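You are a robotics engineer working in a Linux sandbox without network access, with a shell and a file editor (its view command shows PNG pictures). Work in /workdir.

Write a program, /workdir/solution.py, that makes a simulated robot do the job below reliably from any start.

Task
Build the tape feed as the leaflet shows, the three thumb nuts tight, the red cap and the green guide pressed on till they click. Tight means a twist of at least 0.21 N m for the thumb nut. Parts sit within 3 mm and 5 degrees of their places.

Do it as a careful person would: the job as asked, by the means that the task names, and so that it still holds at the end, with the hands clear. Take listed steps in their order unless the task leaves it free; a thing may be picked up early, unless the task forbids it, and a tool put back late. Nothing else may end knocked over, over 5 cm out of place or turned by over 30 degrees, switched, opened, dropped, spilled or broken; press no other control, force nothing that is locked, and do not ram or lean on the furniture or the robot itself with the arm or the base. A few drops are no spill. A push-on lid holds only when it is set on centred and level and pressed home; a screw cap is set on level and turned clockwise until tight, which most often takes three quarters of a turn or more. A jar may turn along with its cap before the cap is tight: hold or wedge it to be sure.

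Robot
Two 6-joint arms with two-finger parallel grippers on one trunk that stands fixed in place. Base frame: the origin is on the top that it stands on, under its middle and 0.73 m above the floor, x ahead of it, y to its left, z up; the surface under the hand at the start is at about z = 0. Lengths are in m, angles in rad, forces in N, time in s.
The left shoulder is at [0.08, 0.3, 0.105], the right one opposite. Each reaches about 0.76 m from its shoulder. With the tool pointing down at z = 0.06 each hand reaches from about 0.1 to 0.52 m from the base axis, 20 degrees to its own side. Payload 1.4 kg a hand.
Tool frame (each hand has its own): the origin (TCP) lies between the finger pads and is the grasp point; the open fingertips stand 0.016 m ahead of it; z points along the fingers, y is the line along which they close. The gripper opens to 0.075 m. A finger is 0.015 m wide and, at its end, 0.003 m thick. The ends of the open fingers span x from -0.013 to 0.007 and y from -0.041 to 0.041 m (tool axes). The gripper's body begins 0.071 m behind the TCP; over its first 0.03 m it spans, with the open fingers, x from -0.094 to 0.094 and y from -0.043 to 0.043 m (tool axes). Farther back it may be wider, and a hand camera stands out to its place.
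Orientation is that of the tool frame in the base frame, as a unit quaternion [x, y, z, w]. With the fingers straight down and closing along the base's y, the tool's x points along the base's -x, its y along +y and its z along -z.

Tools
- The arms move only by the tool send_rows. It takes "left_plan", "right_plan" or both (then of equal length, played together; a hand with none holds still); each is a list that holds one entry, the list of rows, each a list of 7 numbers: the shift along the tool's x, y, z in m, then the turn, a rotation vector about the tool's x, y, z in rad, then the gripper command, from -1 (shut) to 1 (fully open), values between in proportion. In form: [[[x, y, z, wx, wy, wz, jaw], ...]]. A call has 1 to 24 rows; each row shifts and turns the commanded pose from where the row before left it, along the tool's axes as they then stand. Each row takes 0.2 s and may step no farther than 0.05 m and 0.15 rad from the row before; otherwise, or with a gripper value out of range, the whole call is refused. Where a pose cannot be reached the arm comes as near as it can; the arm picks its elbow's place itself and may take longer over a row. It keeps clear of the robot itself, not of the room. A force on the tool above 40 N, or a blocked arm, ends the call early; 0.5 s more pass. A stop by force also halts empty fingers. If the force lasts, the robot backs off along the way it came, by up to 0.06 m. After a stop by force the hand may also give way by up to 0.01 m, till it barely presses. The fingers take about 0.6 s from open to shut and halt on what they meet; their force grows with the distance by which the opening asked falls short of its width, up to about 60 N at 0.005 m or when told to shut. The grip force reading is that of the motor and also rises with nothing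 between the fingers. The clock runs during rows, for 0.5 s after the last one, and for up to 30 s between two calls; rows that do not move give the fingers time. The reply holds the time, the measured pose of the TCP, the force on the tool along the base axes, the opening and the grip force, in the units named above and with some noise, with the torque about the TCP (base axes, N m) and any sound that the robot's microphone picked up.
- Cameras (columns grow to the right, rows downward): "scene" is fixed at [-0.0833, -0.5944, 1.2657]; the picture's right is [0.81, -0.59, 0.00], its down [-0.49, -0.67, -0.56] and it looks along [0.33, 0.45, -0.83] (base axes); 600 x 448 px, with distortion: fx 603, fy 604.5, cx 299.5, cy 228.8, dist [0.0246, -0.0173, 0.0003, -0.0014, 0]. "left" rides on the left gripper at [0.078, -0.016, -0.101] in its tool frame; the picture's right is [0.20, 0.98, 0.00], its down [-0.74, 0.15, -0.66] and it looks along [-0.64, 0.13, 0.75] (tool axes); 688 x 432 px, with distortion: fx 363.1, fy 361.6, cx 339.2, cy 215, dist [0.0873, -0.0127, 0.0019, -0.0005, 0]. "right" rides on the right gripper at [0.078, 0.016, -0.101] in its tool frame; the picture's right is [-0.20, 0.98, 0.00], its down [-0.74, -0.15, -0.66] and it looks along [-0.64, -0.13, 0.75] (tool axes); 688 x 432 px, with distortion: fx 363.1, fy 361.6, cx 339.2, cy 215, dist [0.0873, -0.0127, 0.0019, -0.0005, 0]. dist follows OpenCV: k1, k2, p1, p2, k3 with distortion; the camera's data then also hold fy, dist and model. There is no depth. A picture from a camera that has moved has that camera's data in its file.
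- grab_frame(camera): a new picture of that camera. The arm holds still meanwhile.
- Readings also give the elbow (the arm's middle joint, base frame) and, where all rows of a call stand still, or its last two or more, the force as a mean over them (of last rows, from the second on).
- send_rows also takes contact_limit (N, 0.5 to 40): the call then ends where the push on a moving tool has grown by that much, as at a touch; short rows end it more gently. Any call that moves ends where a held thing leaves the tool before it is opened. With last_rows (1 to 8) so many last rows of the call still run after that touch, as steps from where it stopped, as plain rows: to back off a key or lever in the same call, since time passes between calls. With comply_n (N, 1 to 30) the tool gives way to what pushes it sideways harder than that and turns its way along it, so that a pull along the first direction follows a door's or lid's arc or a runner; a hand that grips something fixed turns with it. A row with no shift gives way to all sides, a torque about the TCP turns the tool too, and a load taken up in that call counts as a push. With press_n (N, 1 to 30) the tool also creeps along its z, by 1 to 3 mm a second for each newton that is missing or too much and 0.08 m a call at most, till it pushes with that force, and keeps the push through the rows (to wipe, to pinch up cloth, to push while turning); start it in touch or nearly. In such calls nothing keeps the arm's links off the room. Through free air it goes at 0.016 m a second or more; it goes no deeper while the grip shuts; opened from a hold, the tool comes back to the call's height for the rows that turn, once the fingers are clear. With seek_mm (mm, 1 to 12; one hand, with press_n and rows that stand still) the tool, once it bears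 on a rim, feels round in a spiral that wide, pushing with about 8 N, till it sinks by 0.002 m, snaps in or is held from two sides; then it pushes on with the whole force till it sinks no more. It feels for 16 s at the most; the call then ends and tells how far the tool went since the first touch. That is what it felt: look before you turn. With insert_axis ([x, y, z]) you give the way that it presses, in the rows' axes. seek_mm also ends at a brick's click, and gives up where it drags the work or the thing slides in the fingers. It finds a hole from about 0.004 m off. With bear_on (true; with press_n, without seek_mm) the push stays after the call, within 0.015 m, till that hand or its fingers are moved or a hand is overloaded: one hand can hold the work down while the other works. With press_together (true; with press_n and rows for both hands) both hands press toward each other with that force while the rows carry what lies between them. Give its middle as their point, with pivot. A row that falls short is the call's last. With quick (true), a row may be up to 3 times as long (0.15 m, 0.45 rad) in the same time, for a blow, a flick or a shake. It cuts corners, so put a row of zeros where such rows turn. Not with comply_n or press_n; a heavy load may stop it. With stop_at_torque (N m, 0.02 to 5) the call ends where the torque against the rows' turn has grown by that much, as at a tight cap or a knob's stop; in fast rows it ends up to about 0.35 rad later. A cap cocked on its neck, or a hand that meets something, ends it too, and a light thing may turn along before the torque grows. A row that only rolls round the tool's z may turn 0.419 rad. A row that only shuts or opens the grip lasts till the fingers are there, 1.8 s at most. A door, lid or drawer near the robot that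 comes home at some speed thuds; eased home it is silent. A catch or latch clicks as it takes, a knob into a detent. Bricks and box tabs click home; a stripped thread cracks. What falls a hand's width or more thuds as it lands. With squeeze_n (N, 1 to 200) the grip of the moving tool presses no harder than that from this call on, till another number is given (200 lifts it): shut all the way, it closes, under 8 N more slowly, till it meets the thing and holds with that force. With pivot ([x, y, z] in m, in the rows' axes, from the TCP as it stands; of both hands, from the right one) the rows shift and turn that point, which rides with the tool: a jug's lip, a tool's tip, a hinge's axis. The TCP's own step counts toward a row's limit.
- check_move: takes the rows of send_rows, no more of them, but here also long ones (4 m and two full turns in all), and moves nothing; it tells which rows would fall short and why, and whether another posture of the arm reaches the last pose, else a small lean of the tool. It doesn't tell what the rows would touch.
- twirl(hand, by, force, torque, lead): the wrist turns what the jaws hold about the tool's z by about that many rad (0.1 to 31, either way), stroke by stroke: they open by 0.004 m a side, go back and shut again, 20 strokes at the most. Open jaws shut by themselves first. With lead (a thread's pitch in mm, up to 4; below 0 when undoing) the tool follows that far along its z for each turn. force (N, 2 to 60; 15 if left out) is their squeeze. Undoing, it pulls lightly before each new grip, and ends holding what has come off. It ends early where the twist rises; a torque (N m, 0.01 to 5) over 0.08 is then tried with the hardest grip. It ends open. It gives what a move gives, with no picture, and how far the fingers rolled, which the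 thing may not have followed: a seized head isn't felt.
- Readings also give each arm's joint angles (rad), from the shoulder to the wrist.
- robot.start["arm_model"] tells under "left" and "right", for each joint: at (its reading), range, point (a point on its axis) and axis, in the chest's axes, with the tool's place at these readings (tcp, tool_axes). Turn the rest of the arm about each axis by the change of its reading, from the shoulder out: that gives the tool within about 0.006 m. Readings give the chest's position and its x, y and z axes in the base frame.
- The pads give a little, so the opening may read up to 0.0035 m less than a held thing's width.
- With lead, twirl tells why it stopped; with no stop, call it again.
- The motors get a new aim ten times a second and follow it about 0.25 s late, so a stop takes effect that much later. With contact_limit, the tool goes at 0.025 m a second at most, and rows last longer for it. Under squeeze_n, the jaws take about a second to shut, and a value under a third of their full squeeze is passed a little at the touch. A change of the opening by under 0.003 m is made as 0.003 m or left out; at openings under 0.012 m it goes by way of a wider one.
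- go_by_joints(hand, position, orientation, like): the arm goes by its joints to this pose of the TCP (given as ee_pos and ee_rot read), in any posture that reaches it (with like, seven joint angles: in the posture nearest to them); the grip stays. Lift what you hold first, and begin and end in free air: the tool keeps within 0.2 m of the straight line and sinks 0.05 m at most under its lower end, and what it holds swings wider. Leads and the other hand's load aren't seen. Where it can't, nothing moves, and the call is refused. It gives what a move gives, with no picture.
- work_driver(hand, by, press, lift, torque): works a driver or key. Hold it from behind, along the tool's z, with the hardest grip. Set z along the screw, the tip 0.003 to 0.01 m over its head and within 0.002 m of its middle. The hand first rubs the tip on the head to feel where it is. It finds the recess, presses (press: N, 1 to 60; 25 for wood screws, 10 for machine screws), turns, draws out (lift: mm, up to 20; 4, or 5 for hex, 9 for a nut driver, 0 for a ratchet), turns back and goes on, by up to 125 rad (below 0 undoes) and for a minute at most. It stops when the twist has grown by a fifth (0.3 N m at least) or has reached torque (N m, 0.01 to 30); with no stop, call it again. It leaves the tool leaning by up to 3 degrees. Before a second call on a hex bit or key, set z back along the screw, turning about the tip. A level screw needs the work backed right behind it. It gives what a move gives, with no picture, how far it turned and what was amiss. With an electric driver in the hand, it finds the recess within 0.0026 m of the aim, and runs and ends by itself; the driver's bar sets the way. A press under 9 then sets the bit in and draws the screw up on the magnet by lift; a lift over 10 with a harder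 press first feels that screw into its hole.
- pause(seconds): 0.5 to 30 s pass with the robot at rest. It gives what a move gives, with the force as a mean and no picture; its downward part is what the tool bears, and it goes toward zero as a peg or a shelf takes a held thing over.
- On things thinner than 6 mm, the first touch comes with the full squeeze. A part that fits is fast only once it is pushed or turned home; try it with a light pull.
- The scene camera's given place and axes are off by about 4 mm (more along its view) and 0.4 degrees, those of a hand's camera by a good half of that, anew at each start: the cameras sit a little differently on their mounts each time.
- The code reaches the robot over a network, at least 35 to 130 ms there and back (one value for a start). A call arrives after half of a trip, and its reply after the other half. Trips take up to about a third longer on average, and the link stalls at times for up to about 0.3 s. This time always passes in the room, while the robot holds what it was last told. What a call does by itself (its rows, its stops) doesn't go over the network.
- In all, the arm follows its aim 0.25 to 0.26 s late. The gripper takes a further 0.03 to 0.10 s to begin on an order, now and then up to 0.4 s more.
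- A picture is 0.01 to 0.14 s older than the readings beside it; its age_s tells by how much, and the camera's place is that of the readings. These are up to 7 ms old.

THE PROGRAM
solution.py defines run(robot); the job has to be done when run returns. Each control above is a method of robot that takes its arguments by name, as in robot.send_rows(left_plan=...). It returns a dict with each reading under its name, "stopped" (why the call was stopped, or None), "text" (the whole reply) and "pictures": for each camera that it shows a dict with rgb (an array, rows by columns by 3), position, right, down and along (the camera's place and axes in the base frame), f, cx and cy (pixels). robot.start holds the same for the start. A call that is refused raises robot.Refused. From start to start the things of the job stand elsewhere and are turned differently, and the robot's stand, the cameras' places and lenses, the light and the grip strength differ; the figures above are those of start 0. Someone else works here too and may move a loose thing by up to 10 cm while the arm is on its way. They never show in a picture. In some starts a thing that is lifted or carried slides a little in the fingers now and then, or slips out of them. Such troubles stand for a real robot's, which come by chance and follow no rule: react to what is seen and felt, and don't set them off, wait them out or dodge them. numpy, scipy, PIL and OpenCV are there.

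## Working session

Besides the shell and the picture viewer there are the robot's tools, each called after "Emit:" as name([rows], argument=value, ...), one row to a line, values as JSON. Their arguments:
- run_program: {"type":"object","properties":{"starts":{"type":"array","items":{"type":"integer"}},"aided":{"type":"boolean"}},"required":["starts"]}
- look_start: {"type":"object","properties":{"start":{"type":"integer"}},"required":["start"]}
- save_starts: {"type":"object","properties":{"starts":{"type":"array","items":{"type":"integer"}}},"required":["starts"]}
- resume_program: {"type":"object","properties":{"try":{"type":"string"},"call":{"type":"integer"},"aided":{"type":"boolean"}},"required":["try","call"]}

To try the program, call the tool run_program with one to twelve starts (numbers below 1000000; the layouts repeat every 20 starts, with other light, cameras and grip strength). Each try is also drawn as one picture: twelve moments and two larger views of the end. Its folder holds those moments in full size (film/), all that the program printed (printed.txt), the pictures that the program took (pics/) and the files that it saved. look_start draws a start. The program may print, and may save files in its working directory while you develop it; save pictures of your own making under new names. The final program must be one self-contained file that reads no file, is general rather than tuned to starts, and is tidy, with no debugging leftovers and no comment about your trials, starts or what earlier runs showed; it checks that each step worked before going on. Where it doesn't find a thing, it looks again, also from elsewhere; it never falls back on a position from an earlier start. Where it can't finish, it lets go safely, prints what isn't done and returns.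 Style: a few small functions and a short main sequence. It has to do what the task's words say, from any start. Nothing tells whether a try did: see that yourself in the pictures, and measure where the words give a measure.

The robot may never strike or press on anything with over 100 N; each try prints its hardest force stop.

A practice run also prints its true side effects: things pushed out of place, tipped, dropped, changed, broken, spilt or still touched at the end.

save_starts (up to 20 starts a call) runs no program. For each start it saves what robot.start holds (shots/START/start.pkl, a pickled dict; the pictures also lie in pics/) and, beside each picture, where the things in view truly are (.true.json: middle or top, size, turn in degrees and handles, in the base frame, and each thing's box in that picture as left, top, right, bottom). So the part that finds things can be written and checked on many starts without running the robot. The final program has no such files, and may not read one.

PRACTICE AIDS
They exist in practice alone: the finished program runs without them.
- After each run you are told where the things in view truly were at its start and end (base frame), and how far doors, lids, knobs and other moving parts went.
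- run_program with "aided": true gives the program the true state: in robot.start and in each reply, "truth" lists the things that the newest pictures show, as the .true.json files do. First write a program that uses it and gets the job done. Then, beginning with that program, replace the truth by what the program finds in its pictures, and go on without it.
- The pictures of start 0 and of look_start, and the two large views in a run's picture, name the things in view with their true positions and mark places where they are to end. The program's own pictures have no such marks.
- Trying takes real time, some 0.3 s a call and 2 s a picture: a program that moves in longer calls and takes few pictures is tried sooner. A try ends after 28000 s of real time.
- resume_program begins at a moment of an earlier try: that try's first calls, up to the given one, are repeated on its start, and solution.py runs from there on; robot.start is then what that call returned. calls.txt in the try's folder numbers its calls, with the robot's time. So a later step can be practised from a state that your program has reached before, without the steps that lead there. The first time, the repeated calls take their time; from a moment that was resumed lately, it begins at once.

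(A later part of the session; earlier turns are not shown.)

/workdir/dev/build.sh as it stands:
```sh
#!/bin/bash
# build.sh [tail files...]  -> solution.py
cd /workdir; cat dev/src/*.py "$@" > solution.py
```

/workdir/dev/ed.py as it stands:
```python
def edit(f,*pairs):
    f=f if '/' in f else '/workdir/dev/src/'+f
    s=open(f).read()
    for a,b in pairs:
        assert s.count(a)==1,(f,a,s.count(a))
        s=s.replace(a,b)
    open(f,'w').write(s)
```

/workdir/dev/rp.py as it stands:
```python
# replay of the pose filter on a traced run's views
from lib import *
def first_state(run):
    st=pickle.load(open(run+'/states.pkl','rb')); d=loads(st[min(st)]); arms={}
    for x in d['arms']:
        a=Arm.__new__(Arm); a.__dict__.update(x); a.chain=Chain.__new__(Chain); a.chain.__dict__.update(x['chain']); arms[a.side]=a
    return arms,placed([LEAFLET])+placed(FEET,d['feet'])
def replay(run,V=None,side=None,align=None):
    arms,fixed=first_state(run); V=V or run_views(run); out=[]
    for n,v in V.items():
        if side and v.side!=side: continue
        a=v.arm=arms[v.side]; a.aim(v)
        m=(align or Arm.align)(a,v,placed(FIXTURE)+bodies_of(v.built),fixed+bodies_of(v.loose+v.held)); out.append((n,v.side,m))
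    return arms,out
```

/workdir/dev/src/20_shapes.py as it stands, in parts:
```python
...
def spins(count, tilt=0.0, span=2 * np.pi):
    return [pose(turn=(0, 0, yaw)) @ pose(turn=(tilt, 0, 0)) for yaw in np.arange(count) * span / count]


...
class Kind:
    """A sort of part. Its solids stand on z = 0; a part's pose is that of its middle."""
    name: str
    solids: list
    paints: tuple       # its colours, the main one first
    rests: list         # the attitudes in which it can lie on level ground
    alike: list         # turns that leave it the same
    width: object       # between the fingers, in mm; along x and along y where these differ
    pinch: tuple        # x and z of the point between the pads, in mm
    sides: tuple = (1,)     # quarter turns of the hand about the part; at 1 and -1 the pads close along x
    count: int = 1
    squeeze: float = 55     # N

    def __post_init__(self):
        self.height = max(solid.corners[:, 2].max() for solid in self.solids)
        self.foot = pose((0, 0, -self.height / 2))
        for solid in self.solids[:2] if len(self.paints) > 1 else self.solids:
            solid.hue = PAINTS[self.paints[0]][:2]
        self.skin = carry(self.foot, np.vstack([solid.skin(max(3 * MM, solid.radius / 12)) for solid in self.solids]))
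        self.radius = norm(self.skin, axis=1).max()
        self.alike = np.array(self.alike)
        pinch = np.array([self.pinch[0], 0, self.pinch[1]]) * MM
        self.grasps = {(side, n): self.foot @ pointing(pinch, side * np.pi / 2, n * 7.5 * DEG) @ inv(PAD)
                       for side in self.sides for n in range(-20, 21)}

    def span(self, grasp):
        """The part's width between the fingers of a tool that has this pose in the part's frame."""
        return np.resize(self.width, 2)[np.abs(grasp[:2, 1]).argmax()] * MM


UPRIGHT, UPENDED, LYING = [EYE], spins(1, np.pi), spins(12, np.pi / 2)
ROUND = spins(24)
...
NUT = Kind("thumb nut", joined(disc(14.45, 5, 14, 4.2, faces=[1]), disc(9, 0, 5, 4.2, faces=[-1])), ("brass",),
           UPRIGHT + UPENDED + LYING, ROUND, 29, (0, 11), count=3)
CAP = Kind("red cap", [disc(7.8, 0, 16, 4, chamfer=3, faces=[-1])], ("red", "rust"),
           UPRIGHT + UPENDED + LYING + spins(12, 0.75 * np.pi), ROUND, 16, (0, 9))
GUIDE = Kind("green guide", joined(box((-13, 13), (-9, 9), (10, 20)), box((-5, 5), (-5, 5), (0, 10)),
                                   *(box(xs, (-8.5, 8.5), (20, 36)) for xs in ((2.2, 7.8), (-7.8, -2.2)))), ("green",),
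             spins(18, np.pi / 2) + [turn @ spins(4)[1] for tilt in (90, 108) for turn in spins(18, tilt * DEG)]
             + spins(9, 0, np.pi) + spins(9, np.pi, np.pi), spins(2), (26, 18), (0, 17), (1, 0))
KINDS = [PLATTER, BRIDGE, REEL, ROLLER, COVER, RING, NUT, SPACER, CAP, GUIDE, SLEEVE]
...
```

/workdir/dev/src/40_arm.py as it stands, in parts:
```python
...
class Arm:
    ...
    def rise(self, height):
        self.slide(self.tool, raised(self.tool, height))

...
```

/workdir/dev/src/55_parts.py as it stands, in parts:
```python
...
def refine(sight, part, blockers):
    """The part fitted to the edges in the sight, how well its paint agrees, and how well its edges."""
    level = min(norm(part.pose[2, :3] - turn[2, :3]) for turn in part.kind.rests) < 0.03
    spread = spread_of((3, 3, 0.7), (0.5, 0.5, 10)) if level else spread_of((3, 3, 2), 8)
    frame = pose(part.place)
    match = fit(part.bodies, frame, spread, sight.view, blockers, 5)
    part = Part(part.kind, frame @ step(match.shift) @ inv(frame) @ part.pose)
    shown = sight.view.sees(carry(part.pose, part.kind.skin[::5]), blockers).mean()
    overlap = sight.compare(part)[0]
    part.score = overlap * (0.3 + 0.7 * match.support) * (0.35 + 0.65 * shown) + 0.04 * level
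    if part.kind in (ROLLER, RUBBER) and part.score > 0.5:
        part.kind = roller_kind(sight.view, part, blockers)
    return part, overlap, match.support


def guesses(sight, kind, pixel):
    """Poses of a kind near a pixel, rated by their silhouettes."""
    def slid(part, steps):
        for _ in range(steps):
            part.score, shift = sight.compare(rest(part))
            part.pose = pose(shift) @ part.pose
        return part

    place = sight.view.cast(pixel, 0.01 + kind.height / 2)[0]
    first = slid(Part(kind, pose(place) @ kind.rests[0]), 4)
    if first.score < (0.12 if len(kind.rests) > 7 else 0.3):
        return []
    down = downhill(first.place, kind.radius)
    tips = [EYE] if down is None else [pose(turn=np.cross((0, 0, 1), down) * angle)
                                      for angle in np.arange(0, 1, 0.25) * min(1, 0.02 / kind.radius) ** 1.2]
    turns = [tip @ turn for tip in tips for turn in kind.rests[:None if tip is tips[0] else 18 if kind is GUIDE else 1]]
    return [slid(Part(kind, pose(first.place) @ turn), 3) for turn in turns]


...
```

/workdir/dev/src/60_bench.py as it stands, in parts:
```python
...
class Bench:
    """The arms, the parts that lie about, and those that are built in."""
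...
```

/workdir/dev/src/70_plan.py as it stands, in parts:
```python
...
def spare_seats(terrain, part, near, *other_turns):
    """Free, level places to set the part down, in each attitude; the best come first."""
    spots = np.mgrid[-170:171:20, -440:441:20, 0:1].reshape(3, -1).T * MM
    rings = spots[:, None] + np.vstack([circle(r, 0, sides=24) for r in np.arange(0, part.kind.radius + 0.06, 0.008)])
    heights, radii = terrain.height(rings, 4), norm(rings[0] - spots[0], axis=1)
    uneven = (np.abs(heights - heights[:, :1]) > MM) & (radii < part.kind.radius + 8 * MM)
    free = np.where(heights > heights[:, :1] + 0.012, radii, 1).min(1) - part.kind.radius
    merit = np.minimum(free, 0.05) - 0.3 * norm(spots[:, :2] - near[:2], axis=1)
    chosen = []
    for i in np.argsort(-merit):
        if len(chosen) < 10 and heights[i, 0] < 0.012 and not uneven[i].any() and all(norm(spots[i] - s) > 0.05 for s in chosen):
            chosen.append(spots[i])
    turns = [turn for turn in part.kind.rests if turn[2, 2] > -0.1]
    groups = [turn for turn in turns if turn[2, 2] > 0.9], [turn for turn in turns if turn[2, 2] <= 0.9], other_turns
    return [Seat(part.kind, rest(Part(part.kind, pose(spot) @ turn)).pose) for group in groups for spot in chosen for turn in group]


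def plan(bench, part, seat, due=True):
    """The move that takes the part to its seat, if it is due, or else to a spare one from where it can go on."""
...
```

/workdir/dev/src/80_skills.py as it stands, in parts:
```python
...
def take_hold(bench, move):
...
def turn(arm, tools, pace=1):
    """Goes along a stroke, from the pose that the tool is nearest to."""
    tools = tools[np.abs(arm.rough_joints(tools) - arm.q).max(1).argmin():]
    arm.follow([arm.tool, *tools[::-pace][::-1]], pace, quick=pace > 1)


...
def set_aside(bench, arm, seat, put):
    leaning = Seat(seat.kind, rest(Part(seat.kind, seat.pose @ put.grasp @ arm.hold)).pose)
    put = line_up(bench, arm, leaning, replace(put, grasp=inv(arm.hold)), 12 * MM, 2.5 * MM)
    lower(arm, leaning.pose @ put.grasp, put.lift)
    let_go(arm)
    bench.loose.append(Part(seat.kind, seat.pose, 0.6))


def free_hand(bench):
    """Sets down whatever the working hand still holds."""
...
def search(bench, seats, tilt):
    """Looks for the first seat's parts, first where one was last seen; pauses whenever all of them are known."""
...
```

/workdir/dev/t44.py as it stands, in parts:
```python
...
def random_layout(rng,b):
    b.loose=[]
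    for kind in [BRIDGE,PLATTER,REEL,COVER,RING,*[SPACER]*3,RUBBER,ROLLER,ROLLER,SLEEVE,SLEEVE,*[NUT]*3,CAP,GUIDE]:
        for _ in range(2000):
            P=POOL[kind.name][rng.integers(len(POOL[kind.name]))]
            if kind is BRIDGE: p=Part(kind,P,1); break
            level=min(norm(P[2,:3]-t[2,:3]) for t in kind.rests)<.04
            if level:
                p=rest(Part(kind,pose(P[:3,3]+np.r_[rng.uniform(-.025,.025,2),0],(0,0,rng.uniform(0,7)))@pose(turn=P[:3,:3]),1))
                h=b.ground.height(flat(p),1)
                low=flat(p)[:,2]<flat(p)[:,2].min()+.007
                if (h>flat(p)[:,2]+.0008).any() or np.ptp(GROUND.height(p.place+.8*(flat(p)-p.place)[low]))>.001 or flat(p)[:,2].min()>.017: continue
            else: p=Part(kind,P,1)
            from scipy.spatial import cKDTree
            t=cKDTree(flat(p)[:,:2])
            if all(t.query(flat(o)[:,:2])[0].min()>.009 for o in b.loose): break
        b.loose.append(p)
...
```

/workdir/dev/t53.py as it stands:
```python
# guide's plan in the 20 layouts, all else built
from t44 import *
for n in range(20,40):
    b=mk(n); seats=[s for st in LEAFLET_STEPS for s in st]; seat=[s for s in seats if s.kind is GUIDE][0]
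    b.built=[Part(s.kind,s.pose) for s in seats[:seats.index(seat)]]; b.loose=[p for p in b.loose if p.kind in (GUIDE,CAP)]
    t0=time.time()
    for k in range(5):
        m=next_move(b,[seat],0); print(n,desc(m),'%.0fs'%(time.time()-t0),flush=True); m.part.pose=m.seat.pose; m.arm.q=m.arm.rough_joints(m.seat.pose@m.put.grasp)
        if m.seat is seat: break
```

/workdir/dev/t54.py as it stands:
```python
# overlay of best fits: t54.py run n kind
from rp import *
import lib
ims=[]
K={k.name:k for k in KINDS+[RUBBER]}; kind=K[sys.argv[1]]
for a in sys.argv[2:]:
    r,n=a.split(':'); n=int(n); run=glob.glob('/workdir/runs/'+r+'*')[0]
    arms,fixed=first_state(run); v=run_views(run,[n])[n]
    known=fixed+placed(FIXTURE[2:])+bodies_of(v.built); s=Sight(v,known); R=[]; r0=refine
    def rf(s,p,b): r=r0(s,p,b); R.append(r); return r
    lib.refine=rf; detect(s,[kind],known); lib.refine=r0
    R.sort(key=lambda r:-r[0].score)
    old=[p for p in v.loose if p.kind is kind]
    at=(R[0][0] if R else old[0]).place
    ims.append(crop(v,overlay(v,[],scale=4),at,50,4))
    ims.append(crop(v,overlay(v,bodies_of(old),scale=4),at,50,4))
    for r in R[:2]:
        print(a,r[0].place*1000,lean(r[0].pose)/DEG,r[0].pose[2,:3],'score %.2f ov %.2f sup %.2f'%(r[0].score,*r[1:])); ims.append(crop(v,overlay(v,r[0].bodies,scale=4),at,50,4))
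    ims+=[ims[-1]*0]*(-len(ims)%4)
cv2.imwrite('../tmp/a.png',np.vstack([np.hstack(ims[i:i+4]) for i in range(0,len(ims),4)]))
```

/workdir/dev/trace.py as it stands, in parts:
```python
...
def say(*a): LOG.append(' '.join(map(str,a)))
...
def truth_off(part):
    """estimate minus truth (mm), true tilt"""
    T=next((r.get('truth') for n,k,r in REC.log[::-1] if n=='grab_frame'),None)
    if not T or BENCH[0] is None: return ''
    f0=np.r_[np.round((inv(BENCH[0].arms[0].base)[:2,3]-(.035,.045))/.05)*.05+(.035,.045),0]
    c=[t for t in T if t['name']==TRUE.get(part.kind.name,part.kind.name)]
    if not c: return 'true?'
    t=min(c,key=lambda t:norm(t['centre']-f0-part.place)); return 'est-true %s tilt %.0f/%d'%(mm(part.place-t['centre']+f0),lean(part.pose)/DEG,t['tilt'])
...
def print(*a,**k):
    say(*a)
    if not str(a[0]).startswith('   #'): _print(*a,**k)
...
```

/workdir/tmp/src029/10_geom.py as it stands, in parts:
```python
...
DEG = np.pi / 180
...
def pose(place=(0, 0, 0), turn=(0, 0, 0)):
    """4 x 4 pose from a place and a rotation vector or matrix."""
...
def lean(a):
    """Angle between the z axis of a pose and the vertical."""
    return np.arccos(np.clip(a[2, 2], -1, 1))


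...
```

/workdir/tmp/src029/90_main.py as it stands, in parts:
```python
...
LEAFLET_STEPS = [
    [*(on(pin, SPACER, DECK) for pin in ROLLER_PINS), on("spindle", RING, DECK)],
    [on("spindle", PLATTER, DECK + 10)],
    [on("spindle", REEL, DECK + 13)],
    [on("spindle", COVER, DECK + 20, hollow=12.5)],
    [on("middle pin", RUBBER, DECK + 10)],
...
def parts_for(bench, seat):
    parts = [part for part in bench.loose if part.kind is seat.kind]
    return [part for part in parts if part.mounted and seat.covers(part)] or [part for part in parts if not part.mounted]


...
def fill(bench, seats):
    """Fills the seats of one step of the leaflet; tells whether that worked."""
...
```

View /workdir/runs/030_start142/film.png

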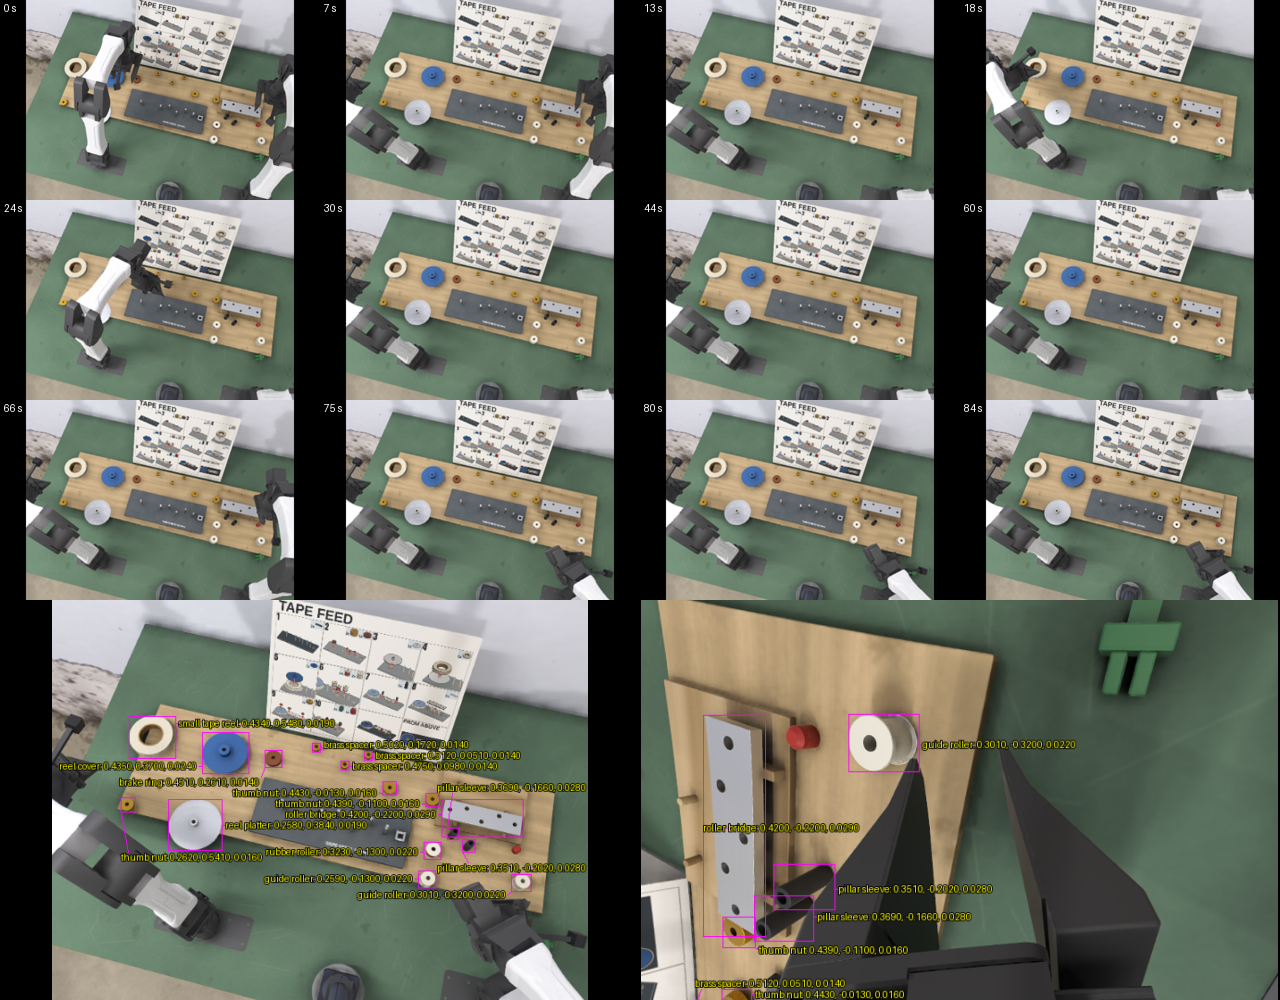

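```bash
cd /workdir/dev; export OMP_NUM_THREADS=1 OPENBLAS_NUM_THREADS=1; cat > /tmp/e3.py <<'EOF'
from ed import edit
edit('20_shapes.py',
('''    rests: list         # the attitudes in which it can lie on level ground
''','''    rests: list         # the attitudes in which it can be set down on level ground, the handiest first
'''),
('''    squeeze: float = 55     # N
''','''    squeeze: float = 55     # N
    falls: list = ()        # other attitudes in which it may land
'''),
('''        self.alike = np.array(self.alike)
''','''        self.alike, self.attitudes = np.array(self.alike), [*self.rests, *self.falls]
'''),
('UPRIGHT + UPENDED + LYING, ROUND, 29, (0, 11), count=3)','UPRIGHT + LYING, ROUND, 29, (0, 11), count=3, falls=UPENDED)'),
('UPRIGHT + UPENDED + LYING + spins(12, 0.75 * np.pi), ROUND, 16, (0, 9))','UPRIGHT + LYING, ROUND, 16, (0, 9), falls=UPENDED + spins(12, 135 * DEG))'),
('''             spins(18, np.pi / 2) + [turn @ spins(4)[1] for tilt in (90, 108) for turn in spins(18, tilt * DEG)]
             + spins(9, 0, np.pi) + spins(9, np.pi, np.pi), spins(2), (26, 18), (0, 17), (1, 0))''',
'''             spins(18, np.pi / 2) + spins(9, np.pi, np.pi), spins(2), (26, 18), (0, 17), (1, 0),
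             falls=[turn @ spins(4)[1] for tilt in (90, 108) for turn in spins(18, tilt * DEG)])'''),
)
edit('55_parts.py',
('for turn in part.kind.rests) < 0.03','for turn in part.kind.attitudes) < 0.03'),
('if len(kind.rests) > 7','if len(kind.attitudes) > 7'),
('in kind.rests[:None if','in kind.attitudes[:None if'),
)
edit('70_plan.py',
('''    turns = [turn for turn in part.kind.rests if turn[2, 2] > -0.1]
    groups = [turn for turn in turns if turn[2, 2] > 0.9], [turn for turn in turns if turn[2, 2] <= 0.9], other_turns
''','''    groups = [list(group) for _, group in itertools.groupby([*part.kind.rests, *other_turns], lambda turn: round(lean(turn), 2))]
'''))
EOF
PYTHONPATH=. python3 /tmp/e3.py; sed -i 's/kind.rests)<.04/kind.attitudes)<.04/' t44.py
(TILT=108 SPIN=90 timeout 500 python3 t50.py guide 0 7 v > /tmp/o1.txt 2>&1 &) ; timeout 400 python3 t53.py | grep -c "SPARE.* 180"; sleep 30; cat /tmp/o1.txt
```

```text
0
0 [-125.  282.    0.] 16s 3 
   green guide    37.9 l yaw  96 lean  5 lift 0.0 op 34 sl0.56 | yaw -60 lean 52 lift 0.0 op 25 sl0.75 SPARE [ -50. -220.] 180
   green guide    12.0 r yaw  30 lean 53 lift 0.0 op 42 sl0.33 | yaw -70 lean 30 lift 0.0 op 33 sl0.33 SPARE [-170. -300.] 90
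   green guide     2.5 r yaw 110 lean 38 lift 0.0 op 42 sl0.30 | yaw  90 lean 52 lift 0.0 op 33 sl0.76 
1 [ 29. 405.   0.] 13s 3 
   green guide    37.9 l yaw 148 lean  5 lift 0.0 op 34 sl0.26 | yaw -60 lean 52 lift 0.0 op 25 sl0.74 SPARE [ -50. -220.] 180
   green guide    11.5 r yaw  30 lean 53 lift 0.0 op 42 sl0.34 | yaw -70 lean 38 lift 0.0 op 33 sl0.49 SPARE [ -50. -340.] 90
   green guide     2.5 r yaw 110 lean 38 lift 0.0 op 42 sl0.41 | yaw  90 lean 52 lift 0.0 op 33 sl0.78 
2 [ 66. 421.   0.] 13s 4 
   green guide    38.3 l yaw   4 lean  5 lift 0.0 op 34 sl0.20 | yaw -80 lean 52 lift 0.0 op 25 sl0.33 SPARE [-150. -100.] 180
   green guide    38.6 l yaw -80 lean 52 lift 0.0 op 34 sl0.33 | yaw -80 lean 52 lift 0.0 op 25 sl0.70 SPARE [-130. -200.] 180
   green guide    12.4 r yaw  10 lean 53 lift 0.0 op 42 sl0.35 | yaw -50 lean 30 lift 0.0 op 33 sl0.41 SPARE [ -50. -280.] 90
   green guide     2.5 r yaw 130 lean 38 lift 0.0 op 42 sl0.62 | yaw  90 lean 52 lift 0.0 op 33 sl0.69 
3 [-103. -237.    0.] 14s 4 
   green guide    38.5 r yaw  51 lean  5 lift 3.5 op 34 sl0.48 | yaw  60 lean 52 lift 0.1 op 25 sl0.87 SPARE [ 110. -180.] 180
   green guide    38.6 r yaw  60 lean 52 lift 0.1 op 34 sl0.87 | yaw  80 lean 52 lift 0.0 op 25 sl0.57 SPARE [  10. -220.] 180
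   green guide    11.3 r yaw -10 lean 53 lift 0.0 op 42 sl0.63 | yaw 110 lean 38 lift 0.0 op 33 sl0.27 SPARE [ -50. -340.] 90
   green guide     2.4 r yaw -70 lean 38 lift 0.0 op 42 sl0.60 | yaw  90 lean 52 lift 0.0 op 33 sl0.80 
4 [162.  10.   0.] 6s 3 
```

```bash
cd /workdir; cat > tmp/tail_edge.py <<'EOF'
WALL=1500
def _run(robot):
    global spare_seats
    bench=Bench(robot); seat=LEAFLET_STEPS[-1][0]; ss=spare_seats
    def att(s): return 'down' if s.pose[2,2]<-.9 else 'edge' if abs(s.pose[2,0])>.9 else 'flat'
    for k in range(6):
        try:
            free_hand(bench); next(search(bench,[seat],20))
            part=max(parts_for(bench,seat),key=lambda p:p.score); now=att(part); say('attitude',now,truth_off(part))
            if now=='edge': break
            for want in (['edge'] if now=='down' else ['down','flat']):
                spare_seats=lambda *a:[s for s in ss(*a,*GUIDE.falls[:18]) if att(s)==want]
                m=plan(bench,part,seat,False); spare_seats=ss
                if m: break
            take_hold(bench,m); m.arm.rise(.03); set_aside(bench,m.arm,m.seat,m.put)
            bench.loose=[p for p in bench.loose if p.kind is not GUIDE]; bench.last_seen[GUIDE]=m.seat.pose[:3,3]
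        except Setback as e: print('setback',e)
    print(fill(bench,[seat]))
EOF
dev/build.sh dev/dbg.py dev/trace.py tmp/tail_edge.py; python3 dev/smoke.py 027_start80 60 | tail -3
```

```text
  #40 PEER [ 100. -300.    0.] 20
  #43 align [-0.2 -0.1 -0.1  0.6 -1.5  0.4] sup 0.02 len 522
  #43 PEER [-130. -450. 
```

Emit:
run_program(starts=[141,143,150,152], aided=true)

```text
start 141: the program ran to its end; ended at 329 s after 140 calls; force stops 0; side effects: none; picture: runs/031_start141/film.png
truly, at the start (base frame, m): brake ring middle [0.448, 0.3, 0.014], turned 87.0 degrees; reel platter middle [0.313, 0.409, 0.019], turned -166.0 degrees; small tape reel middle [0.375, 0.619, 0.018], turned 55.0 degrees; reel cover middle [0.465, 0.415, 0.024], turned -90.0 degrees; brass spacer middle [0.51, -0.04, 0.014], turned 155.0 degrees; guide roller middle [0.3, -0.223, 0.022], turned -7.0 degrees; brass spacer middle [0.487, 0.25, 0.014], turned -27.0 degrees; rubber roller middle [0.31, -0.082, 0.022], turned -19.0 degrees; brass spacer middle [0.462, -0.04, 0.014], turned 122.0 degrees; guide roller middle [0.269, -0.146, 0.022], turned 19.0 degrees; pillar sleeve middle [0.495, -0.11, 0.034], turned -90.0 degrees; pillar sleeve middle [0.495, -0.17, 0.034], turned -90.0 degrees; roller bridge middle [0.42, -0.17, 0.029], turned -90.0 degrees; thumb nut middle [0.465, 0.03, 0.016], turned -90.0 degrees; thumb nut middle [0.506, 0.168, 0.016], turned -9.0 degrees; thumb nut middle [0.523, 0.52, 0.016], turned -159.0 degrees
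truly, at the end (base frame, m): brake ring middle [0.448, 0.3, 0.014], turned 87.0 degrees; reel platter middle [0.313, 0.409, 0.019], turned -166.0 degrees; small tape reel middle [0.375, 0.619, 0.018], turned 55.0 degrees; reel cover middle [0.465, 0.415, 0.024], turned -90.0 degrees; brass spacer middle [0.51, -0.04, 0.014], turned 155.0 degrees; guide roller middle [0.3, -0.223, 0.022], turned -7.0 degrees; brass spacer middle [0.487, 0.25, 0.014], turned -26.0 degrees; rubber roller middle [0.31, -0.082, 0.022], turned -18.0 degrees; brass spacer middle [0.462, -0.04, 0.014], turned 122.0 degrees; guide roller middle [0.269, -0.146, 0.022], turned 19.0 degrees; pillar sleeve middle [0.495, -0.11, 0.034], turned -90.0 degrees; pillar sleeve middle [0.495, -0.17, 0.034], turned -90.0 degrees; roller bridge middle [0.42, -0.17, 0.029], turned -90.0 degrees; thumb nut middle [0.465, 0.03, 0.016], turned -90.0 degrees; thumb nut middle [0.506, 0.168, 0.016], turned -9.0 degrees; thumb nut middle [0.523, 0.52, 0.016], turned -159.0 degrees
True

start 143: the program ran to its end; ended at 310 s after 127 calls; force stops 0; side effects: none; picture: runs/031_start143/film.png
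truly, at the start (base frame, m): brake ring middle [0.443, 0.318, 0.014], turned 149.0 degrees; reel platter middle [0.211, 0.456, 0.019], turned -69.0 degrees; small tape reel middle [0.19, 0.665, 0.016], turned -177.0 degrees; reel cover middle [0.415, 0.465, 0.024], turned -90.0 degrees; brass spacer middle [0.375, 0.101, 0.014], turned 9.0 degrees; guide roller middle [0.318, -0.19, 0.022], turned -90.0 degrees; brass spacer middle [0.442, 0.215, 0.014], turned -63.0 degrees; rubber roller middle [0.204, -0.096, 0.022], turned -175.0 degrees; brass spacer middle [0.461, 0.069, 0.014], turned -117.0 degrees; guide roller middle [0.285, -0.115, 0.022], turned -90.0 degrees; pillar sleeve middle [0.308, -0.079, 0.028], turned -4.0 degrees; pillar sleeve middle [0.42, -0.08, 0.034], turned -114.0 degrees; roller bridge middle [0.37, -0.12, 0.029], turned -90.0 degrees; thumb nut middle [0.264, -0.019, 0.016], turned -118.0 degrees; thumb nut middle [0.391, 0.052, 0.016], turned -84.0 degrees; thumb nut middle [0.208, 0.567, 0.016], turned -135.0 degrees
truly, at the end (base frame, m): brake ring middle [0.443, 0.318, 0.014], turned 149.0 degrees; reel platter middle [0.211, 0.456, 0.019], turned -69.0 degrees; small tape reel middle [0.19, 0.665, 0.016], turned -177.0 degrees; reel cover middle [0.415, 0.465, 0.024], turned -90.0 degrees; brass spacer middle [0.375, 0.101, 0.014], turned 9.0 degrees; guide roller middle [0.318, -0.19, 0.022], turned -90.0 degrees; brass spacer middle [0.442, 0.215, 0.014], turned -63.0 degrees; rubber roller middle [0.204, -0.096, 0.022], turned -175.0 degrees; brass spacer middle [0.461, 0.069, 0.014], turned -117.0 degrees; guide roller middle [0.285, -0.115, 0.022], turned -90.0 degrees; pillar sleeve middle [0.308, -0.079, 0.028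], turned -4.0 degrees; pillar sleeve middle [0.42, -0.08, 0.034], turned -114.0 degrees; roller bridge middle [0.37, -0.12, 0.029], turned -90.0 degrees; thumb nut middle [0.264, -0.019, 0.016], turned -118.0 degrees; thumb nut middle [0.391, 0.052, 0.016], turned -84.0 degrees; thumb nut middle [0.208, 0.567, 0.016], turned -135.0 degrees
setback the green guide does not lie as expected
setback the green guide does not lie as expected
setback the green guide does not lie as expected
setback the green guide does not lie as expected
True

start 150: the program ran to its end; ended at 555 s after 224 calls; force stops 0; side effects: none; picture: runs/031_start150/film.png
truly, at the start (base frame, m): brake ring middle [0.493, 0.321, 0.014], turned -158.0 degrees; reel platter middle [0.301, 0.424, 0.019], turned 11.0 degrees; small tape reel middle [0.448, 0.625, 0.017], turned -105.0 degrees; reel cover middle [0.502, 0.442, 0.024], turned 57.0 degrees; brass spacer middle [0.441, 0.103, 0.014], turned -47.0 degrees; guide roller middle [0.331, -0.339, 0.018], turned 88.0 degrees; brass spacer middle [0.505, 0.174, 0.014], turned 5.0 degrees; rubber roller middle [0.239, -0.148, 0.018], turned -111.0 degrees; brass spacer middle [0.494, 0.109, 0.014], turned -89.0 degrees; guide roller middle [0.335, -0.165, 0.022], turned -90.0 degrees; pillar sleeve middle [0.325, -0.127, 0.028], turned 101.0 degrees; pillar sleeve middle [0.288, -0.141, 0.028], turned -81.0 degrees; roller bridge middle [0.42, -0.17, 0.029], turned -90.0 degrees; thumb nut middle [0.441, 0.021, 0.016], turned 85.0 degrees; thumb nut middle [0.497, -0.038, 0.016], turned -38.0 degrees; oil cap middle [0.264, -0.246, 0.017], turned -180.0 degrees
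truly, at the end (base frame, m): brake ring middle [0.493, 0.321, 0.014], turned -158.0 degrees; reel platter middle [0.301, 0.424, 0.019], turned 11.0 degrees; small tape reel middle [0.448, 0.626, 0.017], turned -105.0 degrees; reel cover middle [0.502, 0.442, 0.024], turned 57.0 degrees; brass spacer middle [0.441, 0.103, 0.014], turned -47.0 degrees; guide roller middle [0.331, -0.339, 0.018], turned 88.0 degrees; brass spacer middle [0.505, 0.174, 0.014], turned 5.0 degrees; rubber roller middle [0.239, -0.148, 0.018], turned -110.0 degrees; brass spacer middle [0.494, 0.109, 0.014], turned -89.0 degrees; guide roller middle [0.335, -0.165, 0.022], turned -90.0 degrees; pillar sleeve middle [0.325, -0.127, 0.028], turned 101.0 degrees; pillar sleeve middle [0.288, -0.141, 0.028], turned -81.0 degrees; roller bridge middle [0.42, -0.17, 0.029], turned -90.0 degrees; thumb nut middle [0.441, 0.021, 0.016], turned 85.0 degrees; thumb nut middle [0.497, -0.038, 0.016], turned -38.0 degrees; thumb nut middle [0.28, 0.622, 0.012], turned 88.0 degrees
Trying anew: the green guide is not in the fingers.
Trying anew: the green guide is not to be seen.
True

start 152: the program crashed; ended at 261 s after 112 calls; force stops 0; side effects: none; picture: runs/031_start152/film.png
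truly, at the start (base frame, m): brake ring middle [0.412, 0.078, 0.014], turned -61.0 degrees; reel platter middle [0.254, 0.356, 0.019], turned -96.0 degrees; small tape reel middle [0.395, 0.497, 0.019], turned -108.0 degrees; reel cover middle [0.415, 0.365, 0.024], turned -90.0 degrees; brass spacer middle [0.406, 0.026, 0.014], turned -27.0 degrees; guide roller middle [0.366, -0.349, 0.022], turned -29.0 degrees; brass spacer middle [0.434, -0.016, 0.014], turned 112.0 degrees; rubber roller middle [0.225, -0.222, 0.022], turned -100.0 degrees; brass spacer middle [0.423, 0.269, 0.014], turned 178.0 degrees; guide roller middle [0.281, -0.148, 0.022], turned 129.0 degrees; pillar sleeve middle [0.231, -0.171, 0.028], turned -149.0 degrees; pillar sleeve middle [0.457, -0.131, 0.034], turned 65.0 degrees; roller bridge middle [0.37, -0.22, 0.029], turned -90.0 degrees; thumb nut middle [0.39, -0.032, 0.016], turned -160.0 degrees; thumb nut middle [0.382, -0.092, 0.016], turned 64.0 degrees; thumb nut middle [0.207, 0.477, 0.016], turned 119.0 degrees
truly, at the end (base frame, m): brake ring middle [0.412, 0.078, 0.014], turned -61.0 degrees; reel platter middle [0.254, 0.356, 0.019], turned -96.0 degrees; small tape reel middle [0.395, 0.497, 0.019], turned -108.0 degrees; reel cover middle [0.415, 0.365, 0.024], turned -90.0 degrees; brass spacer middle [0.406, 0.026, 0.014], turned -27.0 degrees; guide roller middle [0.366, -0.349, 0.022], turned -29.0 degrees; brass spacer middle [0.434, -0.016, 0.014], turned 112.0 degrees; rubber roller middle [0.225, -0.222, 0.022], turned -100.0 degrees; brass spacer middle [0.423, 0.269, 0.014], turned 178.0 degrees; guide roller middle [0.281, -0.148, 0.022], turned 129.0 degrees; pillar sleeve middle [0.231, -0.171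, 0.028], turned -149.0 degrees; pillar sleeve middle [0.457, -0.131, 0.034], turned 65.0 degrees; roller bridge middle [0.37, -0.22, 0.029], turned -90.0 degrees; thumb nut middle [0.39, -0.032, 0.016], turned -160.0 degrees; thumb nut middle [0.382, -0.092, 0.016], turned 64.0 degrees; thumb nut middle [0.207, 0.477, 0.016], turned 119.0 degrees
setback the green guide does not lie as expected
Traceback (most recent call last):
  File "solution.py", line 1699, in run
    else: _run(robot)
          ~~~~^^^^^^^
  File "solution.py", line 1717, in _run
    part=max(parts_for(bench,seat),key=lambda p:p.score); now=att(part); say('attitude',now,truth_off(part))
ValueError: max() iterable argument is empty
```

```bash
cd /workdir; for r in runs/031_*; do echo "== $r"; grep -a -v "align\|settle\|in hand\|lower" $r/log.txt | cut -c1-170 | head -48; done
```

```text
== runs/031_start141
attitude flat 
#30 t44 wall72 green guide cost 7.1 right at [ 106. -437.] yaw -121 lean 30 lift 0.0 op 42 sl 0.19 | at [-150. -300.] yaw -90 lean 30 lift 0.0 op 33 sl 0.23 SPARE 
  close: moved [-0.3 -0.  -0.1] score 0.87 lift 0.0 op 42 true?
  #36 gripped: w 24.8 hold-nominal [-0.  -0.5 -0.8]
  #44 PEER [-150. -300.    0.] 20
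attitude flat true?
#47 t95 wall122 green guide cost 38.0 right at [-147. -298.] yaw 90 lean 23 lift 0.0 op 42 sl 0.36 | at [  10. -300.] yaw -30 lean 53 lift 0.0 op 33 sl 0.63 SPARE 
  close: moved [0. 0. 0.] score 0.87 lift 0.0 op 42 true?
  #53 gripped: w 25.0 hold-nominal [-0.  -1.7 -1.2]
  #62 PEER [  10.  -300.     9.2] 20
attitude down true?
#65 t138 wall173 green guide cost 33.7 right at [   3. -295.] yaw 61 lean 52 lift 0.0 op 34 sl 0.46 | at [-130. -360.] yaw -90 lean 38 lift 0.0 op 25 sl 0.37 SPARE 
  close: moved [0. 0. 0.] score 0.59 lift 0.0 op 34 true?
  #71 gripped: w 17.2 hold-nominal [ 0.6 -0.   0. ]
  #80 PEER [-130. -360.    0.] 20
attitude edge true?
#83 t189 wall239 green guide cost 37.8 right at [-131. -354.] yaw -91 lean 5 lift 0.0 op 34 sl 0.23 | at [-130. -280.] yaw 0 lean 52 lift 0.0 op 25 sl 0.35 SPARE 
  close: moved [ 0.3 -0.2  0.1] score 0.87 lift 0.0 op 34 true?
  #89 gripped: w 17.2 hold-nominal [ 0.3  0.  -0.4]
#97 t233 wall281 green guide cost 12.3 right at [-130. -280.] yaw 90 lean 52 lift 0.0 op 42 sl 0.29 | at [-130. -360.] yaw -70 lean 30 lift 0.0 op 33 sl 0.53 SPARE 
  close: moved [-7.1  2.8  0.3] score 0.80 lift 0.0 op 42 true?
  #107 gripped: w 25.2 hold-nominal [-0.  -0.  -0.3]
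#116 t278 wall323 green guide cost 2.4 right at [-130. -360.] yaw 110 lean 38 lift 0.0 op 42 sl 0.42 | at [   0. -152.] yaw 90 lean 52 lift 0.0 op 33 sl 0.77  
  close: moved [-0.3  1.6  0. ] score 0.78 lift 0.2 op 42 true?
  #123 gripped: w 25.0 hold-nominal [-0.  -1.6  0.5]
  #133 SPIRAL True [-0.1  0.1 -6.6]
   #135 send_rows {'heard': 'snap'}
  #136 press (28, 12) {} None [-0.1 -0.2 -3. ] F [-0.8, 0.3, 1.5]
  #139 seat [ 0.4 -0.   0.6] lean 2.2 sup 0.83 true?
True
cpu 79 wall 380
== runs/031_start143
attitude flat 
#30 t43 wall67 green guide cost 7.7 right at [ -80. -455.] yaw 6 lean 22 lift 0.0 op 42 sl 0.34 | at [ -50. -380.] yaw -90 lean 23 lift 0.0 op 33 sl 0.42 SPARE 
  close: moved [0.6 0.8 0.1] score 0.81 lift 0.0 op 42 true?
  #37 gripped: w 24.9 hold-nominal [-0.  -0.6  2.1]
  #45 PEER [ -50.  -380.     9.2] 20
attitude flat true?
#48 t95 wall119 green guide cost 38.0 right at [ -51. -381.] yaw 91 lean 22 lift 0.0 op 42 sl 0.39 | at [ -10. -260.] yaw -10 lean 53 lift 0.0 op 33 sl 0.62 SPARE 
  close: moved [ 1.   0.3 -0.1] score 0.77 lift 0.8 op 42 true?
  #54 gripped: w 25.2 hold-nominal [-0.   0.  -0.3]
  #63 PEER [ -10.  -260.     9.2] 20
attitude down true?
#66 t137 wall170 green guide cost 33.7 right at [ -18. -258.] yaw 80 lean 52 lift 0.0 op 34 sl 0.43 | at [ -50. -380.] yaw -50 lean 38 lift 0.0 op 25 sl 0.39 SPARE 
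setback the green guide does not lie as expected
  #69 PEER [ -18.  -257.6    9.2] 20
attitude down true?
#72 t161 wall202 green guide cost 33.5 right at [ -18. -257.] yaw 79 lean 53 lift 0.0 op 34 sl 0.42 | at [-130. -400.] yaw 110 lean 38 lift 0.0 op 25 sl 0.35 SPARE 
setback the green guide does not lie as expected
  #75 PEER [ -18.1 -257.1    9.2] 20
attitude down true?
#78 t181 wall231 green guide cost 33.5 right at [ -18. -257.] yaw 79 lean 53 lift 0.0 op 34 sl 0.42 | at [-130. -400.] yaw 110 lean 38 lift 0.0 op 25 sl 0.35 SPARE 
setback the green guide does not lie as expected
  #81 PEER [ -18.  -257.     9.2] 20
attitude down true?
#84 t204 wall261 green guide cost 33.5 right at [ -18. -257.] yaw 80 lean 53 lift 0.0 op 34 sl 0.42 | at [-130. -400.] yaw 110 lean 38 lift 0.0 op 25 sl 0.35 SPARE 
setback the green guide does not lie as expected
  #87 PEER [ -18.1 -256.9    9.2] 20
#90 t224 wall287 green guide cost 12.7 right at [ -18. -257.] yaw -11 lean 52 lift 0.0 op 42 sl 0.62 | at [ -50. -380.] yaw 90 lean 23 lift 0.0 op 33 sl 0.38 SPARE 
  close: moved [ 1.3 -0.6  0.4] score 0.65 lift 0.0 op 42 true?
  #97 gripped: w 25.2 hold-nominal [ 0.  -0.2  0.7]
#105 t266 wall324 green guide cost 3.2 right at [ -50. -380.] yaw -90 lean 45 lift 6.4 op 42 sl 0.41 | at [   0. -152.] yaw 90 lean 45 lift 1.9 op 33 sl 0.93  
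  close: moved [-1.7  1.3 -0.1] score 0.62 lift 6.5 op 42 true?
  #112 gripped: w 24.9 hold-nominal [ 0.  -5.6 -0.4]
  #120 SPIRAL True [ 0.4  1.6 -5.8]
   #122 send_rows {'heard': 'snap'}
  #123 press (28, 12) {} None [ 0.1 -0.1 -4.3] F [-1.3, 0.0, 0.3]
  #126 seat [0.3 0.2 0.9] lean 2.0 sup 0.57 true?
True
cpu 103 wall 375
== runs/031_start150
attitude flat 
#30 t45 wall59 green guide cost 38.6 right at [ 115. -439.] yaw 116 lean 22 lift 2.6 op 42 sl 0.32 | at [  10. -220.] yaw 70 lean 53 lift 0.0 op 33 sl 0.52 SPARE 
  close: moved [ 0.3  0.2 -0.1] score 0.77 lift 3.1 op 42 est-true [ 0.4 -0.3  0. ] tilt 90/90
  #37 gripped: w 25.0 hold-nominal [-0.  -2.8  0.1]
  #45 PEER [  10.  -220.     9.2] 20
  #48 PEER [   0.  -152.    40.5] 20
  #51 seat NONE
attitude down true?
#51 t109 wall125 green guide cost 33.6 right at [  10. -222.] yaw -20 lean 52 lift 0.0 op 34 sl 0.62 | at [-170. -340.] yaw 110 lean 38 lift 0.0 op 25 sl 0.31 SPARE 
  close: moved [0. 0. 0.] score 0.52 lift 0.0 op 34 est-true [-0.8 -0.5 -0.1] tilt 180/180
  #57 gripped: w 17.2 hold-nominal [0.3 0.  0.7]
  #66 PEER [-170. -340.    0.] 20
  #69 PEER [-130. -300.    0.] 20
attitude edge true?
#72 t162 wall190 green guide cost 38.0 right at [-172. -344.] yaw 111 lean 23 lift 0.0 op 34 sl 0.42 | at [  10. -220.] yaw 80 lean 52 lift 0.0 op 25 sl 0.62 SPARE 
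  close: moved [0.4 0.8 0.1] score 0.84 lift 0.0 op 34 est-true [-1.2  1.   0.1] tilt 90/90
  #78 gripped: w 17.2 hold-nominal [ 0.8  0.  -1. ]
#86 t202 wall233 green guide cost 13.7 right at [  10. -220.] yaw -10 lean 60 lift 5.3 op 42 sl 0.54 | at [ -50. -200.] yaw -10 lean 30 lift 0.0 op 33 sl 0.15 SPARE 
  close: moved [-0.2 -6.4 -0.1] score 0.48 lift 5.2 op 42 est-true [ 1.8 -1.4  0.1] tilt 180/180
  #95 gripped: w 25.0 hold-nominal [-0.  -0.1  6.8]
#103 t247 wall280 green guide cost 4.3 right at [ -50. -200.] yaw 170 lean 45 lift 6.4 op 36 sl 0.44 | at [   0. -152.] yaw 90 lean 45 lift 2.6 op 33 sl 0.92  
  close: moved [0. 0. 0.] score 0.60 lift 6.4 op 36 true?
Trying anew: the green guide is not in the fingers.
  #112 PEER [ -50.  -200.     9.2] 20
  #115 PEER [   0.  -152.    40.5] 20
  #118 seat NONE
  #118 PEER [-130. -150.    0.] 20
  #121 PEER [-130. -300.    0.] 20
  #124 PEER [ 100. -150.    0.] 20
  #127 PEER [ 100. -300.    0.] 20
  #130 PEER [-130.   -0.    0.] 20
  #133 PEER [100.  -0.   0.] 20
  #140 PEER [-130. -450.    0.] 20
  #143 PEER [ 100. -450.    0.] 20
  #149 PEER [-130.  150.    0.] 20
  #154 PEER [100. 150.   0.] 20
  #157 PEER [-130.  300.    0.] 20
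  #160 PEER [100. 300.   0.] 20
  #163 PEER [-130.  450.    0.] 20
  #166 PEER [100. 450.   0.] 20
Trying anew: the green guide is not to be seen.
  #169 PEER [ -50.  -200.     9.2] 0
#172 t424 wall439 green guide cost 9.7 left at [  19. -230.] yaw -14 lean 22 lift 0.7 op 42 sl 0.59 | at [ -50. -200.] yaw -10 lean 23 lift 0.4 op 33 sl 0.69 SPARE 
  close: moved [ 0.8 -0.2 -0.2] score 0.83 lift 0.9 op 42 est-true [ 0.9 -0.1 -0.3] tilt 90/90
  #180 gripped: w 25.0 hold-nominal [-0.  -3.4  2. ]
#188 t464 wall473 green guide cost 5.1 right at [ -50. -200.] yaw 170 lean 45 lift 6.4 op 36 sl 0.45 | at [   0. -152.] yaw 90 lean 45 lift 2.6 op 33 sl 0.92  
  close: moved [0. 0. 0.] score 0.60 lift 6.4 op 36 true?
  #199 gripped: w 25.0 hold-nominal [-0.  -5.3  0.5]
== runs/031_start152
attitude flat 
#30 t43 wall67 green guide cost 38.1 right at [ -40. -374.] yaw 44 lean 23 lift 0.0 op 42 sl 0.34 | at [  30. -200.] yaw 10 lean 53 lift 0.0 op 33 sl 0.41 SPARE 
  close: moved [ 1.1  1.4 -0. ] score 0.76 lift 0.0 op 42 true?
  #37 gripped: w 25.0 hold-nominal [ 0.  -0.7 -2. ]
  #45 PEER [  30.  -200.     9.2] 20
attitude down true?
#48 t96 wall126 green guide cost 34.5 right at [  24. -200.] yaw 102 lean 45 lift 0.0 op 34 sl 0.65 | at [-150.   20.] yaw 170 lean 38 lift 0.0 op 25 sl 0.25 SPARE 
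setback the green guide does not lie as expected
  #51 PEER [  23.8 -199.8    9.2] 20
  #54 PEER [   0.  -152.    40.5] 20
  #57 seat NONE
  #57 PEER [ 100. -150.    0.] 20
  #60 PEER [ 100. -300.    0.] 20
  #63 PEER [-130. -150.    0.] 20
  #66 PEER [-130. -300.    0.] 20
  #69 PEER [100.  -0.   0.] 20
  #72 PEER [-130.   -0.    0.] 20
  #75 PEER [ 100. -450.    0.] 20
  #78 PEER [-130. -450.    0.] 20
  #85 PEER [100. 150.   0.] 20
  #89 PEER [-130.  150.    0.] 20
  #96 PEER [100. 300.   0.] 20
  #103 PEER [-130.  300.    0.] 20
  #106 PEER [100. 450.   0.] 20
  #109 PEER [-130.  450.    0.] 20
cpu 75 wall 298
```

```bash
cd /workdir/dev; export OMP_NUM_THREADS=1 OPENBLAS_NUM_THREADS=1; grep -a -E "align" ../runs/031_start152/log.txt | head -9; grep -a -E "align" ../runs/031_start150/log.txt | sed -n 17,27p; python3 t54.py "green guide" 031_start152:51 031_start152:54 031_start152:57 031_start143:69
```

```text
  #34 align [ 1.   0.2 -0.2 -0.7  0.7 -1.6] sup 0.84 len 224
  #41 align [-2.4  2.5 -0.8 -2.4 -2.4  4.9] sup 0.63 len 1012
  #48 align [ 0.1 -0.7  0.2  0.1 -0.9  1.2] sup 0.74 len 2096
  #51 align [-0.1 -0.6  0.1  2.3 -4.5  0. ] sup 0.82 len 1529
  #54 align [-1.3 -0.1  0.5 -0.4 -3.4 -0.8] sup 0.65 len 1218
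  #57 align [-0.1  0.6  0.2 -0.5 -0.6  1. ] sup 0.85 len 1903
  #60 align [ 1.  -0.2  0.2  2.   0.8  0.8] sup 0.64 len 1670
  #63 align [ 0.1  0.2  0.3 -0.6 -1.   0.3] sup 0.76 len 1122
  #66 align [-1.3  0.3  0.2  0.9 -0.8 -0.2] sup 0.91 len 879
  #121 align [-0.9  0.  -0.3 -0.6 -1.8 -1.7] sup 0.66 len 1653
  #124 align [ 0.2 -0.9 -0.1  1.6  1.1  0.7] sup 0.52 len 485
  #127 align [ 0.1  0.6  0.4 -0.7  1.1 -1.6] sup 0.81 len 791
  #130 align [-0.1 -0.4 -0.4  2.5 -0.6 -0.5] sup 0.65 len 172
  #133 align [-0.9  0.3 -0.3 -0.3 -3.4 -0.2] sup 0.70 len 1529
  #140 align [-0.3  0.2 -0.4 -2.9 -0.9  2.3] sup 0.92 len 513
  #143 align [-1.5  1.3 -2.6  0.9 -3.5 -2.2] sup 0.76 len 204
  #149 align [-1.1 -0.2 -0.9 -0.5 -2.6  0.5] sup 0.61 len 132
  #154 align [-0.3 -0.1 -0.2  1.6 -3.6  0.7] sup 0.77 len 875
  #157 align [-0.5  0.9  0.2 -3.  -0.2 -0.1] sup 0.92 len 387
  #160 align [-0.3  0.6 -0.2 -0.2 -1.4 -1.7] sup 0.96 len 192
031_start152:51 [  18.85 -169.12   26.39] 89.94439379266467 [ 1. -0.  0.] score 0.21 ov 0.34 sup 0.29
031_start152:51 [  21.53 -184.08   28.88] 90.02694825346434 [ 1.  0. -0.] score 0.21 ov 0.32 sup 0.31
031_start152:54 [  22.28 -199.33   27.  ] 179.92083709884633 [ 0. -0. -1.] score 0.36 ov 0.46 sup 0.56
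031_start152:54 [  21.29 -196.27   22.01] 89.94802522157875 [ 1. -0.  0.] score 0.35 ov 0.49 sup 0.48Traceback (most recent call last):
  File "/workdir/dev/t54.py", line 14, in <module>
    at=(R[0][0] if R else old[0]).place
                          ~~~^^^
IndexError: list index out of range
```

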